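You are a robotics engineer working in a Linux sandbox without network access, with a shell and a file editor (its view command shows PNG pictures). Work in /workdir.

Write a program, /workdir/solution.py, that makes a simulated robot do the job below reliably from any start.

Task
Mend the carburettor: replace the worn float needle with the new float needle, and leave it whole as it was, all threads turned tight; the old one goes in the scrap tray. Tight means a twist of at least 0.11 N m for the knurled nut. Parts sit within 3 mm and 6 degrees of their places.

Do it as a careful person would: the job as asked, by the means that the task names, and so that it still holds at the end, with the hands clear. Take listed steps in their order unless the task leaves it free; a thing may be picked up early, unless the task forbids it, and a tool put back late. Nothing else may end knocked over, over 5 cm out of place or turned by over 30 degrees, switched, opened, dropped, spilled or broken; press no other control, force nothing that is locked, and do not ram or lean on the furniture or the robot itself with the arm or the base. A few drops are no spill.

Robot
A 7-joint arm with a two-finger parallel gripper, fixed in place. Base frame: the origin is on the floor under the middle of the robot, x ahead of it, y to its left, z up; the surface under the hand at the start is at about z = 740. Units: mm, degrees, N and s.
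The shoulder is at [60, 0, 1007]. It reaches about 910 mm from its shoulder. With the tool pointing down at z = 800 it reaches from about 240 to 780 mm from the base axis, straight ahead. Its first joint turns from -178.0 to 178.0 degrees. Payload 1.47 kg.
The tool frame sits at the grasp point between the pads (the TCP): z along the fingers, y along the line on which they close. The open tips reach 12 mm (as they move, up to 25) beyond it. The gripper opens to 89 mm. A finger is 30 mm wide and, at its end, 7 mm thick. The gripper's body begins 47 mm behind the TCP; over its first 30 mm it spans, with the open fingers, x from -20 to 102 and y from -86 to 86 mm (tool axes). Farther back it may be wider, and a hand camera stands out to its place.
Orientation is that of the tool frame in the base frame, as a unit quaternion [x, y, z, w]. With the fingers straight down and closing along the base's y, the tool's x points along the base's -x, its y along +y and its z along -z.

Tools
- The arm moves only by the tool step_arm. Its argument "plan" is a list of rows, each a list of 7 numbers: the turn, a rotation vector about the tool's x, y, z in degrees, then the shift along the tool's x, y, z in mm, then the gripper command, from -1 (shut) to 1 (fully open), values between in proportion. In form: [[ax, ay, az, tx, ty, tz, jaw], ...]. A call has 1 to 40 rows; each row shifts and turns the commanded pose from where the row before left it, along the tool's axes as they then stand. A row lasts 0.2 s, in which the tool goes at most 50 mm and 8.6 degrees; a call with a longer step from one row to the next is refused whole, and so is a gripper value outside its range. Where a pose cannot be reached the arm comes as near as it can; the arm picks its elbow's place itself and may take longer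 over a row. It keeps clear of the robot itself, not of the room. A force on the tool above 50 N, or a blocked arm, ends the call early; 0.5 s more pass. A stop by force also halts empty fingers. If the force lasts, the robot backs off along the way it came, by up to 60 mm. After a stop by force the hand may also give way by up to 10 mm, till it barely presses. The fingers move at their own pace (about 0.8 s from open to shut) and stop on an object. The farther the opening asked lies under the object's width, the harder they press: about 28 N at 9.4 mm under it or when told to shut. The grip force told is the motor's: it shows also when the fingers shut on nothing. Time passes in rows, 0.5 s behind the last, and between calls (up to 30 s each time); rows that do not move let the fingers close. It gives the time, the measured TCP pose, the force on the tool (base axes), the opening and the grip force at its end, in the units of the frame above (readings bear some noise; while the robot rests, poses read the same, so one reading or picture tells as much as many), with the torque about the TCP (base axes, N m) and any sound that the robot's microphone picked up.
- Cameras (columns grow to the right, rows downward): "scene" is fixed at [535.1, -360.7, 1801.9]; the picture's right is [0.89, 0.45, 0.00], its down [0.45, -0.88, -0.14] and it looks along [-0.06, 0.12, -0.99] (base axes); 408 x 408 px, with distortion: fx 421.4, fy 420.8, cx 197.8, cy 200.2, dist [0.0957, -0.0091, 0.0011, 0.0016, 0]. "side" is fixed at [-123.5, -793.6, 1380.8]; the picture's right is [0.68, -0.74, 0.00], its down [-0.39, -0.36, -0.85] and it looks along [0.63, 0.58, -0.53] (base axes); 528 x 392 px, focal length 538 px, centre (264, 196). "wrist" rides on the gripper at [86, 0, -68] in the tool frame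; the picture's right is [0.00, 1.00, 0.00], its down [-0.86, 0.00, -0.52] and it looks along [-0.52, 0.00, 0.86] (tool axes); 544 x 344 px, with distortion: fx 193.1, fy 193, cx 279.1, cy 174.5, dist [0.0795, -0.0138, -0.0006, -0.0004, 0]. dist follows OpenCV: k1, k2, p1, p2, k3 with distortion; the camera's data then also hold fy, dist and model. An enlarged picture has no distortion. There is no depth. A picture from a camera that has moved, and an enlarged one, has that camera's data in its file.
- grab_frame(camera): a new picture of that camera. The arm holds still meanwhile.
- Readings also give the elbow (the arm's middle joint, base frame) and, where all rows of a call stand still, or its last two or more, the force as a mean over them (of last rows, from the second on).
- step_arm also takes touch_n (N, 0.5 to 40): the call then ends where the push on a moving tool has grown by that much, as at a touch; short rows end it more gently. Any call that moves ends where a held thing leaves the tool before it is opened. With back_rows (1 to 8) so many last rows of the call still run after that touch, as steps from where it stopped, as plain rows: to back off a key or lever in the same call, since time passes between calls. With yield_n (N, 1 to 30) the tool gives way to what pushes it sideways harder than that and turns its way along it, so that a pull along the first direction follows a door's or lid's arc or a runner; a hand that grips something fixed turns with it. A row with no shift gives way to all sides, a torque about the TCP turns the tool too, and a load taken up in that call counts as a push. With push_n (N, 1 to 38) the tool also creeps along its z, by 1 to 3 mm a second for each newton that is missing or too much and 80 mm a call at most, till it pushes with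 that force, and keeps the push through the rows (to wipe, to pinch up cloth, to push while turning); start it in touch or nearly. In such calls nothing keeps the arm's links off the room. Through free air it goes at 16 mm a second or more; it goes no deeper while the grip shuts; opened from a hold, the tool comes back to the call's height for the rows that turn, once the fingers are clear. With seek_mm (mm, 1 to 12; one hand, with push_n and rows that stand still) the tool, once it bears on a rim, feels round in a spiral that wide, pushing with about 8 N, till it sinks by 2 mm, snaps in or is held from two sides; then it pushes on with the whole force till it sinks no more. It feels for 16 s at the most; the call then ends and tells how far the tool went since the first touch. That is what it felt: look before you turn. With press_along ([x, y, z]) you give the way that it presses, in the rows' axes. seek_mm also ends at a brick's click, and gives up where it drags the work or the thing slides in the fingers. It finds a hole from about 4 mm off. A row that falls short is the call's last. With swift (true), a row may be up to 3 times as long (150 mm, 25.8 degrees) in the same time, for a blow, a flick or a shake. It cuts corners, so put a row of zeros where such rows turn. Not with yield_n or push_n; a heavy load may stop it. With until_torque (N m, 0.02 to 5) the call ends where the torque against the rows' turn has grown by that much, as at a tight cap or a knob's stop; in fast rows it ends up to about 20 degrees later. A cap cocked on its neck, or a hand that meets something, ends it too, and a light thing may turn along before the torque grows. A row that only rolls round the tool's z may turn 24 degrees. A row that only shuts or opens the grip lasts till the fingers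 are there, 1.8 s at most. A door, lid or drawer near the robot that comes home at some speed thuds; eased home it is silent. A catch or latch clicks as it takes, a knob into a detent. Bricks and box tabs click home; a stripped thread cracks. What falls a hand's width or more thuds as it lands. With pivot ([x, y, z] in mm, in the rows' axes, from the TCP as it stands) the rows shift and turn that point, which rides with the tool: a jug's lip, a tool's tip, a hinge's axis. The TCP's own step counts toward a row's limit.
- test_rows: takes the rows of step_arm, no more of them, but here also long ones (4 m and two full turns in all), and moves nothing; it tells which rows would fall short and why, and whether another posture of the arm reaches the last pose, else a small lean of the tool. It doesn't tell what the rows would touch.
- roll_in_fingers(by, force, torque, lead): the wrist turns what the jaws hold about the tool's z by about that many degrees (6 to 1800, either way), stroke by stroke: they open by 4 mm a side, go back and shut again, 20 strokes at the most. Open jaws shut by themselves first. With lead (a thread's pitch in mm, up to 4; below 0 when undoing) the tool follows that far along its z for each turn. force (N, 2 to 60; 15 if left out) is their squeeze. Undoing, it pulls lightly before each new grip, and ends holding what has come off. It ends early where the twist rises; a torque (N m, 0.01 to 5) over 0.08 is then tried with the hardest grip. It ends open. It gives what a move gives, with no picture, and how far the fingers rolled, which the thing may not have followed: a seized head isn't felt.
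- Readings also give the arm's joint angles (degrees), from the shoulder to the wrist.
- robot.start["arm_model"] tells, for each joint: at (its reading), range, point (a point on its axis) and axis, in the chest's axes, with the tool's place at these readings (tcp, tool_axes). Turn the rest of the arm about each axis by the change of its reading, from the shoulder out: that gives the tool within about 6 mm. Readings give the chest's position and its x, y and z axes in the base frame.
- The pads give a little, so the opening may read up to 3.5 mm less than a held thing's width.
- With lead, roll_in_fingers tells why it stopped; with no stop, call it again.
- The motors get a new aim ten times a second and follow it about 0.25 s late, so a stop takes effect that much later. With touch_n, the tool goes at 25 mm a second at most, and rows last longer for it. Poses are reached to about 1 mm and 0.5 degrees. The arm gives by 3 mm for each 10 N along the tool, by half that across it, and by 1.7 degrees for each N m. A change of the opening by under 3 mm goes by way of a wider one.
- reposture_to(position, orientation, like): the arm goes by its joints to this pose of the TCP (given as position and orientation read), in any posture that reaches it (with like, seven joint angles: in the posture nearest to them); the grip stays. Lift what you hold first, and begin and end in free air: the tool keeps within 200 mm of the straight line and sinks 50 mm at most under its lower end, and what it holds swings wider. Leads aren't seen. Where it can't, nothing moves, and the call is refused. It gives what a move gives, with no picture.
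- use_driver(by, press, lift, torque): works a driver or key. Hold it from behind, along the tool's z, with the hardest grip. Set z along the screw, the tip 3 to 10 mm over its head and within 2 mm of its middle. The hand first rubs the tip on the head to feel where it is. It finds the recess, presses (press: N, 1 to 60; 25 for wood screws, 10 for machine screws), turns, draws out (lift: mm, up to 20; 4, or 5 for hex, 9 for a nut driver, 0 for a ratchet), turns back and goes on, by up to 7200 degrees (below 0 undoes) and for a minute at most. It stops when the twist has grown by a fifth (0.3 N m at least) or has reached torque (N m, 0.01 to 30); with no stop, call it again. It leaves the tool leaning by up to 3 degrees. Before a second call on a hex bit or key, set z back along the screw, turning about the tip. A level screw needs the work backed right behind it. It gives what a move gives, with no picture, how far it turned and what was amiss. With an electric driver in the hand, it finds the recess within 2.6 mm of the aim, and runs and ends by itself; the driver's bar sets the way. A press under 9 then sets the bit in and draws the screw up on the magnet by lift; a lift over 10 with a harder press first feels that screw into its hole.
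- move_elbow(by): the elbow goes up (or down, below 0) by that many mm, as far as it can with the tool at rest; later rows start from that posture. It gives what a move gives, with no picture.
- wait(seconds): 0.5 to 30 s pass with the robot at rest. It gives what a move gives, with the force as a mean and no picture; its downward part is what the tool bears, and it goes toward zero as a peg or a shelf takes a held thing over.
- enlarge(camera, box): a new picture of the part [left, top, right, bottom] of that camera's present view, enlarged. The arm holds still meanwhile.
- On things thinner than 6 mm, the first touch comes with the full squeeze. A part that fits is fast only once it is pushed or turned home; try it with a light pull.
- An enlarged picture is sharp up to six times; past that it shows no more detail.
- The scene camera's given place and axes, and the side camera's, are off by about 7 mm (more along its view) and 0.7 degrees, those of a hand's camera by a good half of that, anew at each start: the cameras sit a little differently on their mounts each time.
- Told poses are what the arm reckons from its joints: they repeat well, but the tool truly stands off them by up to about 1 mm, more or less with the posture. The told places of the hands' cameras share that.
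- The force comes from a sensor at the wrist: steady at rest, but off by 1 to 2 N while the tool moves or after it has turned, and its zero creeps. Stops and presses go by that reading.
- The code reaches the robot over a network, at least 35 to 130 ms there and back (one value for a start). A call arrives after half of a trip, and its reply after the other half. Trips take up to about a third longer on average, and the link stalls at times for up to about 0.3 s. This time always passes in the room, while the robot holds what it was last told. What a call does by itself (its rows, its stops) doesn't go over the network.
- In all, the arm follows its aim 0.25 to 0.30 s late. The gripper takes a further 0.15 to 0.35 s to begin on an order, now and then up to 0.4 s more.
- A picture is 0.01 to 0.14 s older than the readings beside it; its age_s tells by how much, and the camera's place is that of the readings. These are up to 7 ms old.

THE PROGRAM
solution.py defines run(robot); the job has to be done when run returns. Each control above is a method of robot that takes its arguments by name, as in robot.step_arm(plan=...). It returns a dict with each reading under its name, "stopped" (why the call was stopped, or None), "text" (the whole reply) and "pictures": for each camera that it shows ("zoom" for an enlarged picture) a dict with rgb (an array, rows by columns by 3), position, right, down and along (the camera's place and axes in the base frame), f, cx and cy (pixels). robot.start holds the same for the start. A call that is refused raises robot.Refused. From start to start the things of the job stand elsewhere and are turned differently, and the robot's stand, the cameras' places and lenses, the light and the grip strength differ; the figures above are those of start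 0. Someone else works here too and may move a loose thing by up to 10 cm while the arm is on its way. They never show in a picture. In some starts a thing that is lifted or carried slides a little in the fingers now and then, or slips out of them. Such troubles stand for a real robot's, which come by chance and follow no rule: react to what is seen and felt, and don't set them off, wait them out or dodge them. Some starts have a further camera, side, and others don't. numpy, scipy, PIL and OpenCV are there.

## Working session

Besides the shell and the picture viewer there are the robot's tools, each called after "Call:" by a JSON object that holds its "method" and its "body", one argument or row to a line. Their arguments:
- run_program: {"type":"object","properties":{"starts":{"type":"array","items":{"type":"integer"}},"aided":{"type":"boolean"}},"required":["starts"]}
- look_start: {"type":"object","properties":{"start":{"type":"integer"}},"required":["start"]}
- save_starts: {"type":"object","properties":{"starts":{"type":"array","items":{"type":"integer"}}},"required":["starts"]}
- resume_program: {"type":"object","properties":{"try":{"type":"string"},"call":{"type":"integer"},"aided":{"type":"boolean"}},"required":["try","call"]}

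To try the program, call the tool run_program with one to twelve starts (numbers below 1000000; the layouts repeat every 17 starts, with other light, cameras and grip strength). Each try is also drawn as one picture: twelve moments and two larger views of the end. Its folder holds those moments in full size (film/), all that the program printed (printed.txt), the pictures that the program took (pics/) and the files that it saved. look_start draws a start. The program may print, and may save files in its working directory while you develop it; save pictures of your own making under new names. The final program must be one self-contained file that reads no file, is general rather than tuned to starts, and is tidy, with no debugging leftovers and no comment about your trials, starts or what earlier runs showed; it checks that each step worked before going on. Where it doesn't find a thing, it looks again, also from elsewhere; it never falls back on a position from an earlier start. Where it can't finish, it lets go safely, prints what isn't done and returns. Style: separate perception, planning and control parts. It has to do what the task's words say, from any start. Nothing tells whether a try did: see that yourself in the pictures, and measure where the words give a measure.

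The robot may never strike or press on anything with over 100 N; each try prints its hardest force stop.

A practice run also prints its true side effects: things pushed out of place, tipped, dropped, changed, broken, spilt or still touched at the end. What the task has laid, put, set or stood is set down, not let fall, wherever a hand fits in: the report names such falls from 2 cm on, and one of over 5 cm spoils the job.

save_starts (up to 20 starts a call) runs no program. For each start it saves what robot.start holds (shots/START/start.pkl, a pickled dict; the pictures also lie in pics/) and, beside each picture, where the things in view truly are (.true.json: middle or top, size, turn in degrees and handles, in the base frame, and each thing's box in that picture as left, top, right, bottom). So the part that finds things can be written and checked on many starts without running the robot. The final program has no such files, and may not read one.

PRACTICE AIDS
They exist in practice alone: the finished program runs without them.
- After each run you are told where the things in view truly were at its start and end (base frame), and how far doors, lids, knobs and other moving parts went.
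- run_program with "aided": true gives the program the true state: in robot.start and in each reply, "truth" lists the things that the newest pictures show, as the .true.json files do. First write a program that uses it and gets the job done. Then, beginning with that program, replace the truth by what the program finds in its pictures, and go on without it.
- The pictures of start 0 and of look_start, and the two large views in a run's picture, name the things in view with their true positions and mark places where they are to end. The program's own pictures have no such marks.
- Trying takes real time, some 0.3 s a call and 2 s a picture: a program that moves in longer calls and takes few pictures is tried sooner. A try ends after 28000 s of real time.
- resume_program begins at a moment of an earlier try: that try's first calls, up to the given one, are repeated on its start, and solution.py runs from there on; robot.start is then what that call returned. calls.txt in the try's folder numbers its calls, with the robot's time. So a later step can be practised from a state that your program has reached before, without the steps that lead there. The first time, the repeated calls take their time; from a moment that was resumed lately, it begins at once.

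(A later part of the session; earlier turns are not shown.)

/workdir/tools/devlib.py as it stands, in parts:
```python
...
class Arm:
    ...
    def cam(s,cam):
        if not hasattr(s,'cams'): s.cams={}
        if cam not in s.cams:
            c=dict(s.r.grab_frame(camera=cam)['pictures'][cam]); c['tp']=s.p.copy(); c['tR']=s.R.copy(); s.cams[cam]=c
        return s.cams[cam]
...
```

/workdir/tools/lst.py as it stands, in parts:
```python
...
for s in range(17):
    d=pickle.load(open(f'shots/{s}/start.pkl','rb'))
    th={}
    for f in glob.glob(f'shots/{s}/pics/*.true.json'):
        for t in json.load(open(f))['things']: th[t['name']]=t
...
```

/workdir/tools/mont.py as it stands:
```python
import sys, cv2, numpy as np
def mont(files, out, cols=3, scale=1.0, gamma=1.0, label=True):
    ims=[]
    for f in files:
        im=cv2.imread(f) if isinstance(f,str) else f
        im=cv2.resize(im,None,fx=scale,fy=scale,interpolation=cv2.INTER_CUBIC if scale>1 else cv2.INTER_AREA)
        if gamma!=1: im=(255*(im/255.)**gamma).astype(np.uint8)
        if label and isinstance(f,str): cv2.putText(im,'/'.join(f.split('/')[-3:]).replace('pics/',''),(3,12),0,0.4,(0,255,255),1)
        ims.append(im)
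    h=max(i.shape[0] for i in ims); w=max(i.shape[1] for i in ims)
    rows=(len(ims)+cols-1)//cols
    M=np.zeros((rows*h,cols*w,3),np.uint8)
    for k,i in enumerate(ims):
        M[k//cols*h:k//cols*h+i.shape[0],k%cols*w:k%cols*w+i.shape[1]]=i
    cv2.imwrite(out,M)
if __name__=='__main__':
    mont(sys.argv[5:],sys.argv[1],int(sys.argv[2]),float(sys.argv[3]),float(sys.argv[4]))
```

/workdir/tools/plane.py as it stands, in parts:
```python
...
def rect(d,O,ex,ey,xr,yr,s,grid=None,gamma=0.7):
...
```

View /workdir/v/a.png

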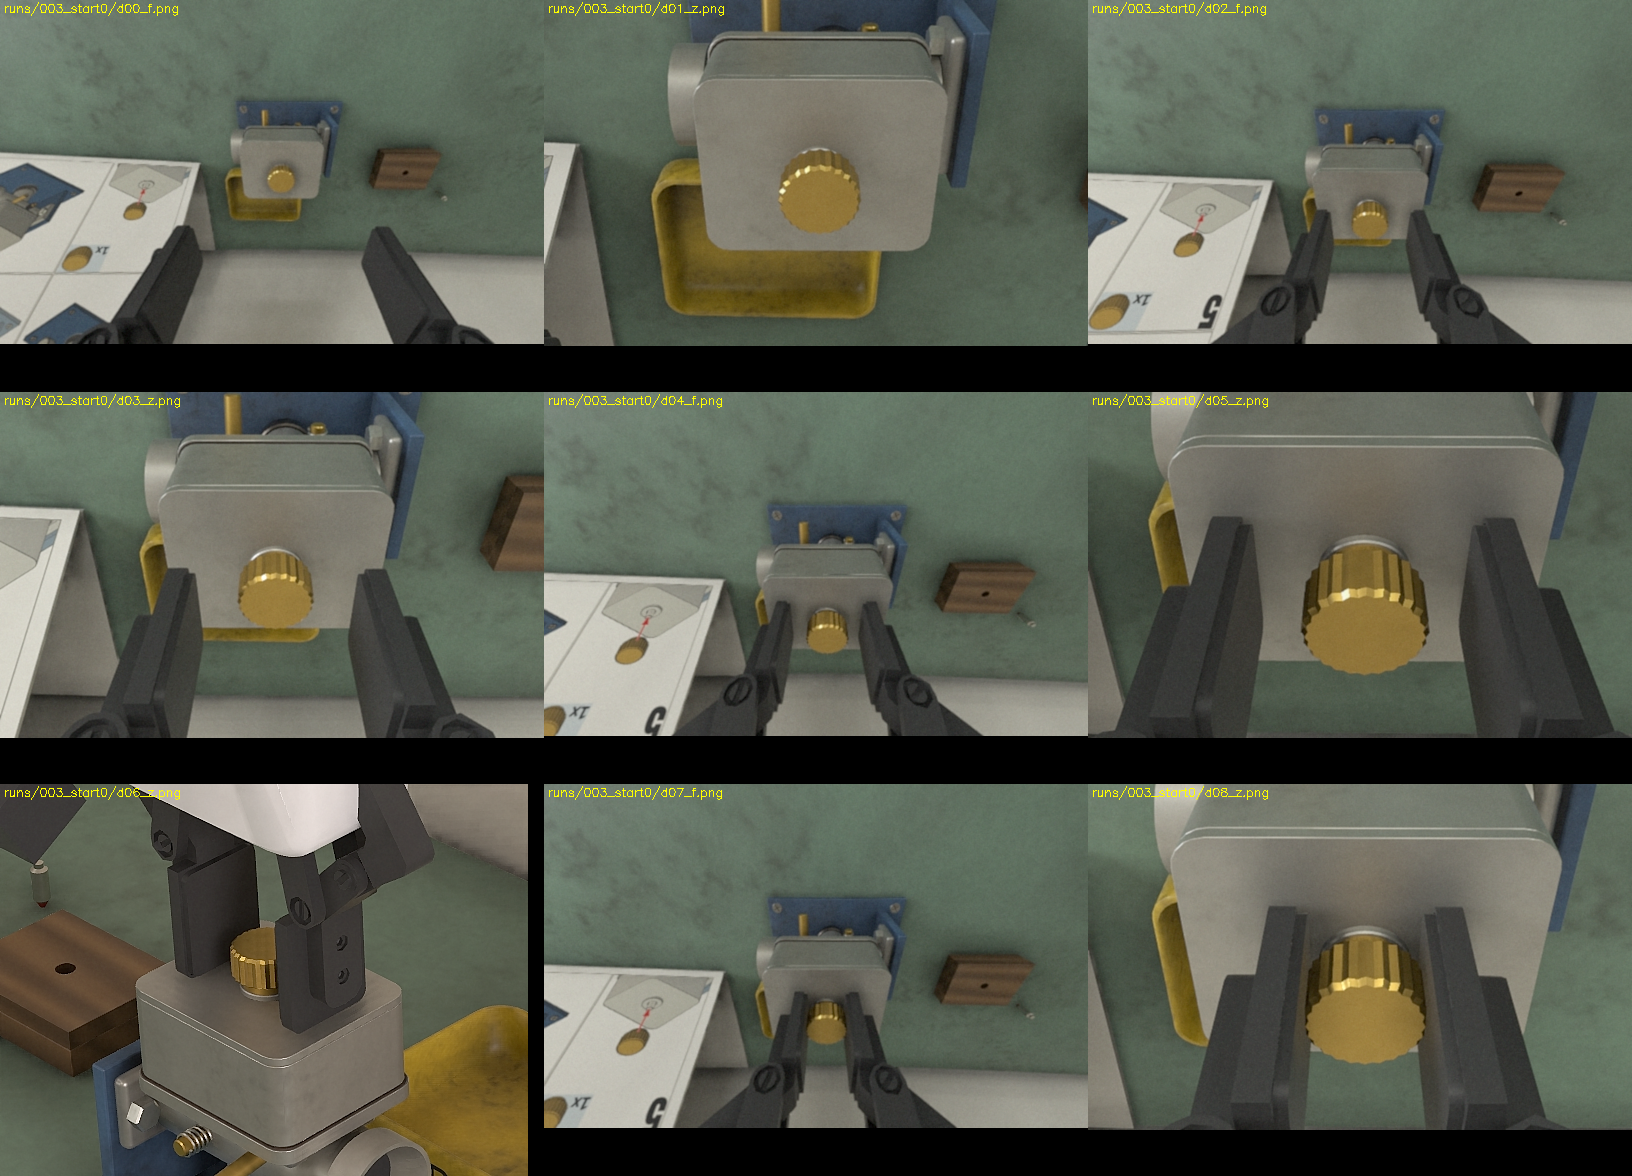

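View /workdir/v/b.png

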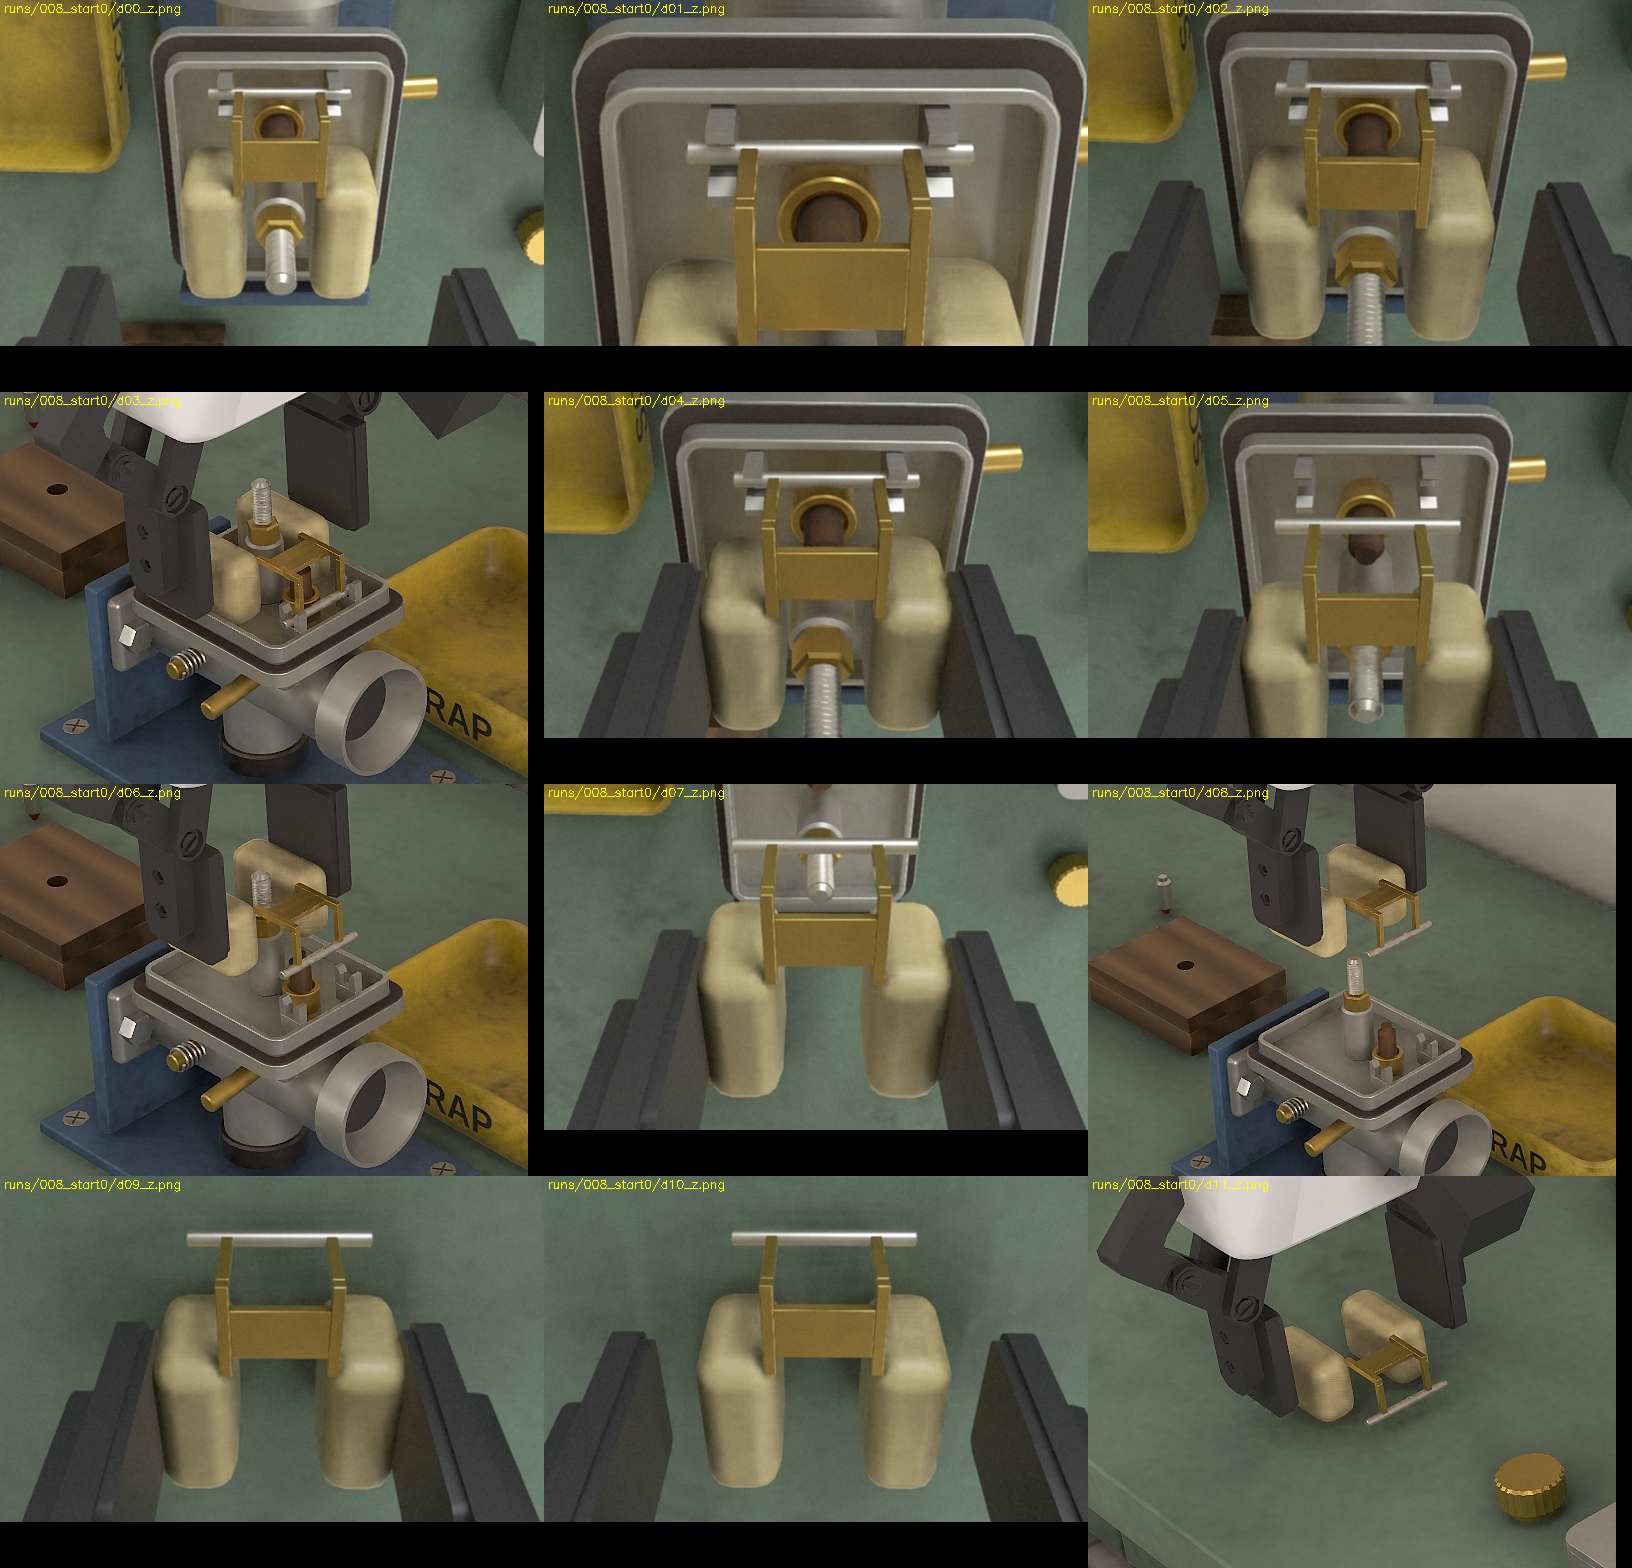

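```bash
cd /workdir; cat > tools/orth.py <<'EOF'
import sys; sys.path.insert(0,'tools')
from plane import *; from mont import mont
import json,glob
ims=[]
for s in range(17):
    d=pickle.load(open(f'shots/{s}/start.pkl','rb'))
    th={}
    for f in glob.glob(f'shots/{s}/pics/*.true.json'):
        for t in json.load(open(f))['things']: th[t['name']]=t
    c=th['float chamber']; a=np.radians(c['yaw']); ex=np.array([np.cos(a),np.sin(a),0]); ey=np.array([-np.sin(a),np.cos(a),0])
    O=np.array([*c['centre'][:2],740])
    p=d['pictures']['scene']; p={k:np.array(v) if isinstance(v,list) else v for k,v in p.items()}
    im=rect(p,O,ex,-ey,(-400,600),(-400,400),0.45,grid=50,gamma=0.8)
    cv2.putText(im,str(s),(200,30),0,0.8,(255,255,0),2)
    ims.append(im)
    print(s, 'robot in carb frame',(-O[:2]@ex[:2]).round(),(-O[:2]@ey[:2]).round())
mont(ims[:8],'v/a.png',4); mont(ims[8:],'v/b.png',4)
d=pickle.load(open('runs/003_start0/d00_f.pkl','rb')); z=pickle.load(open('runs/003_start0/d01_z.pkl','rb'))
for x in d,z: print({k:v for k,v in x.items() if k!='rgb'})
EOF
python3 tools/orth.py
```

```text
0 robot in carb frame -135.0 -455.0
1 robot in carb frame -86.0 -555.0
2 robot in carb frame -85.0 -455.0
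3 robot in carb frame -235.0 -505.0
4 robot in carb frame -85.0 -455.0
5 robot in carb frame -185.0 -405.0
6 robot in carb frame -135.0 -555.0
7 robot in carb frame -135.0 -506.0
8 robot in carb frame -135.0 -555.0
9 robot in carb frame -235.0 -405.0
10 robot in carb frame -185.0 -505.0
11 robot in carb frame -235.0 -455.0
12 robot in carb frame -235.0 -455.0
13 robot in carb frame -86.0 -555.0
14 robot in carb frame -85.0 -505.0
15 robot in carb frame -185.0 -405.0
16 robot in carb frame -185.0 -605.0
{'position': array([ 367.8, -135.9, 1001.3]), 'right': array([0.e+00, 1.e+00, 6.e-04]), 'down': array([ 8.557e-01, -4.000e-04,  5.175e-01]), 'along': array([ 5.175e-01,  6.000e-04, -8.557e-01]), 'f': 193.1, 'cx': 279.1, 'cy': 174.5, 'fy': 193.0, 'dist': array([ 0.0795, -0.0138, -0.0006, -0.0004,  0.    ]), 'model': 'radial', 'age_s': 0.036, 'tp': array([ 454.2, -135.1,  933.6]), 'tR': array([[-0.999998,  0.      , -0.002   ],
       [ 0.      ,  1.      ,  0.      ],
       [ 0.002   ,  0.      , -0.999998]]), 'op': 88.8, 'tag': 'f'}
{'position': array([ 367.8, -135.9, 1001.3]), 'right': array([1.e-04, 1.e+00, 5.e-04]), 'down': array([ 8.555e-01, -4.000e-04,  5.178e-01]), 'along': array([ 5.178e-01,  4.000e-04, -8.555e-01]), 'f': 584.2, 'cx': 269.1, 'cy': 178.5, 'age_s': 0.056, 'tp': array([ 454.2, -135.1,  933.6]), 'tR': array([[-0.999998,  0.      , -0.002   ],
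       [ 0.      ,  1.      ,  0.      ],
       [ 0.002   ,  0.      , -0.999998]]), 'op': 88.8, 'tag': 'z'}
```

View /workdir/v/a.png

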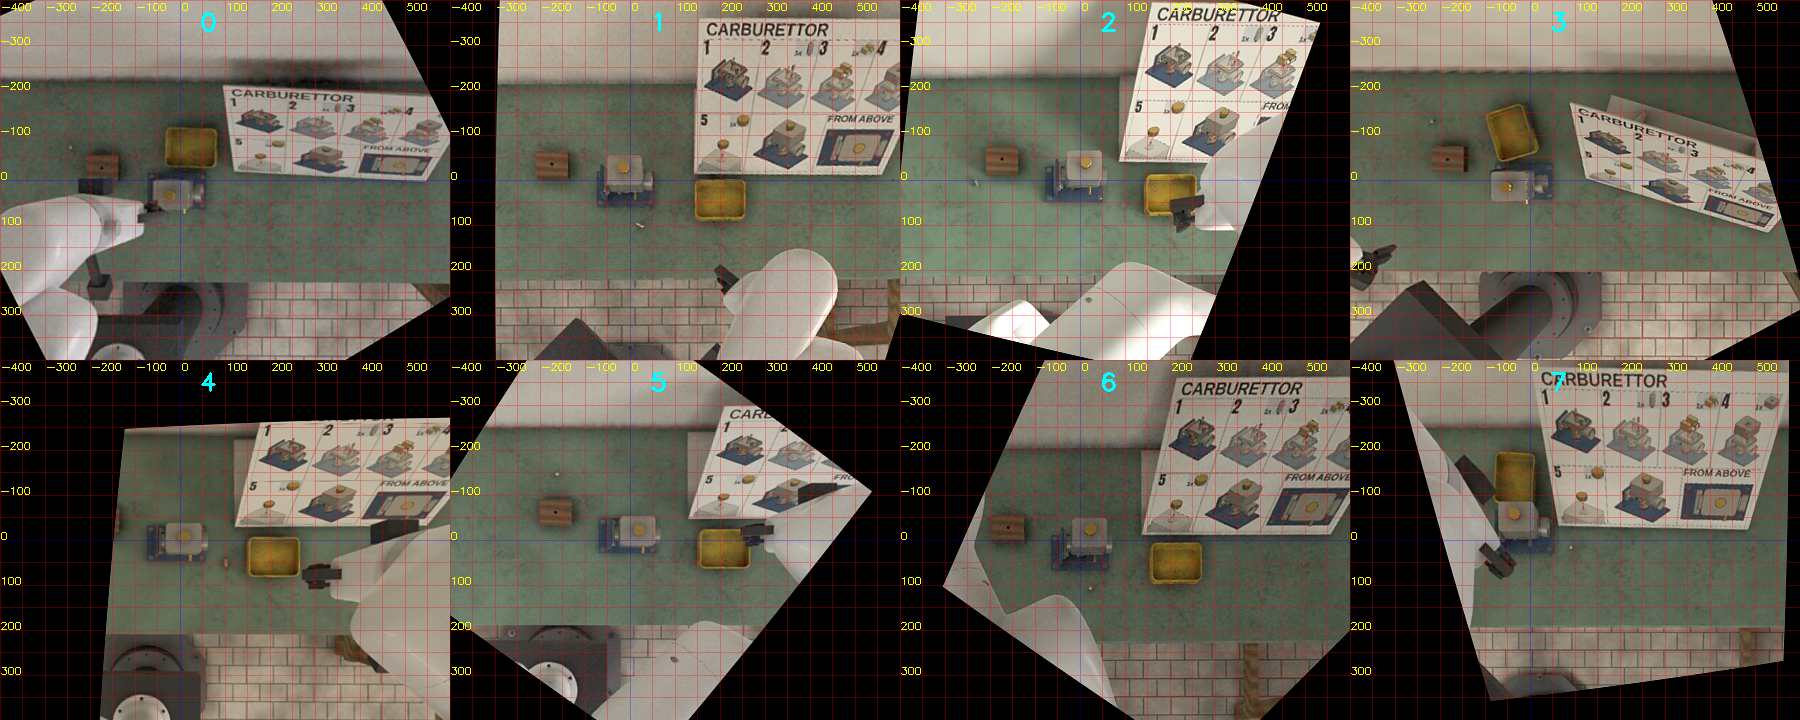

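View /workdir/v/b.png

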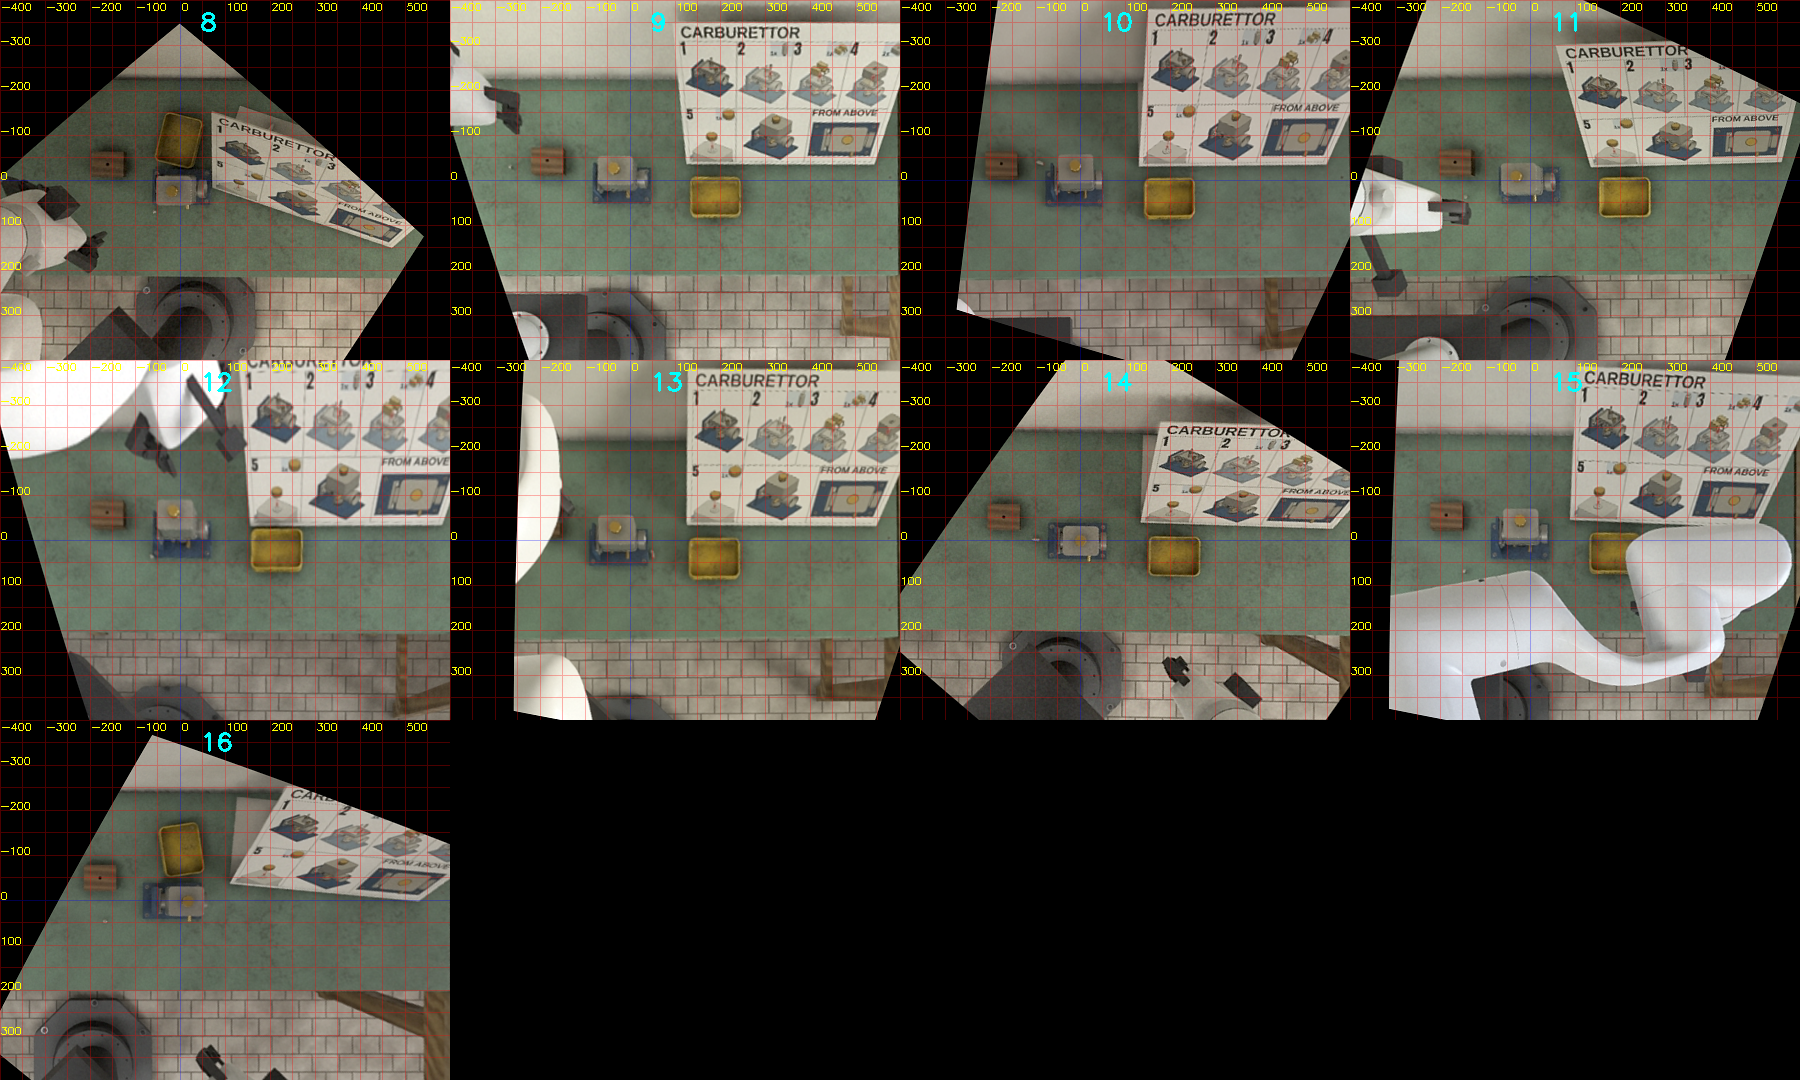

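```bash
cd /workdir; python3 -c "
import pickle,pprint
d=pickle.load(open('shots/0/start.pkl','rb'))
pprint.pprint(d['arm_model'],width=200); print(d.keys())
"; grep -h -A3 "test_rows" runs/*/printed.txt | head -20; grep -l test_rows runs/*/solution.py;  python3 tools/mont.py v/a.png 3 1 0.8 runs/010_start0/d0[0-9]*.png runs/010_start0/d1[0-4]*.png
```

```text
{'at': [-42.67, -15.28, 22.67, 114.02, 5.89, 80.17, 158.29],
 'axis': [[0.0, 0.0, 1.0], [0.6778, 0.7353, 0.0], [-0.1937, 0.1786, 0.9647], [0.352, 0.9305, -0.1016], [0.9153, -0.3649, -0.1706], [0.3703, 0.9289, -0.0005], [0.0, -0.0005, -1.0]],
 'point': [[60.0, 0.0, 0.0], [60.0, 0.0, 0.0], [3.2, 52.3, 282.6], [51.3, 35.5, 295.4], [380.0, -86.9, 313.0], [380.0, -86.9, 313.0], [450.6, -115.1, 216.0]],
 'range': [[-175.0, 175.0], [-116.0, 118.0], [-175.0, 175.0], [-3.0, 181.0], [-175.0, 175.0], [-95.0, 178.0], [-175.0, 175.0]],
 'slides': [False, False, False, False, False, False, False],
 'tcp': [450.6, -115.2, 66.2],
 'tool_axes': [[-1.0, 0.0004, 0.0], [0.0004, 1.0, -0.0005], [0.0, -0.0005, -1.0]]}
dict_keys(['stopped', 'text', 'time_s', 'position', 'orientation', 'wrist_force', 'wrist_torque', 'opening', 'gripper_force', 'joint angles', 'elbow', 'chest position', 'chest axes', 'pictures', 'arm_model'])
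```

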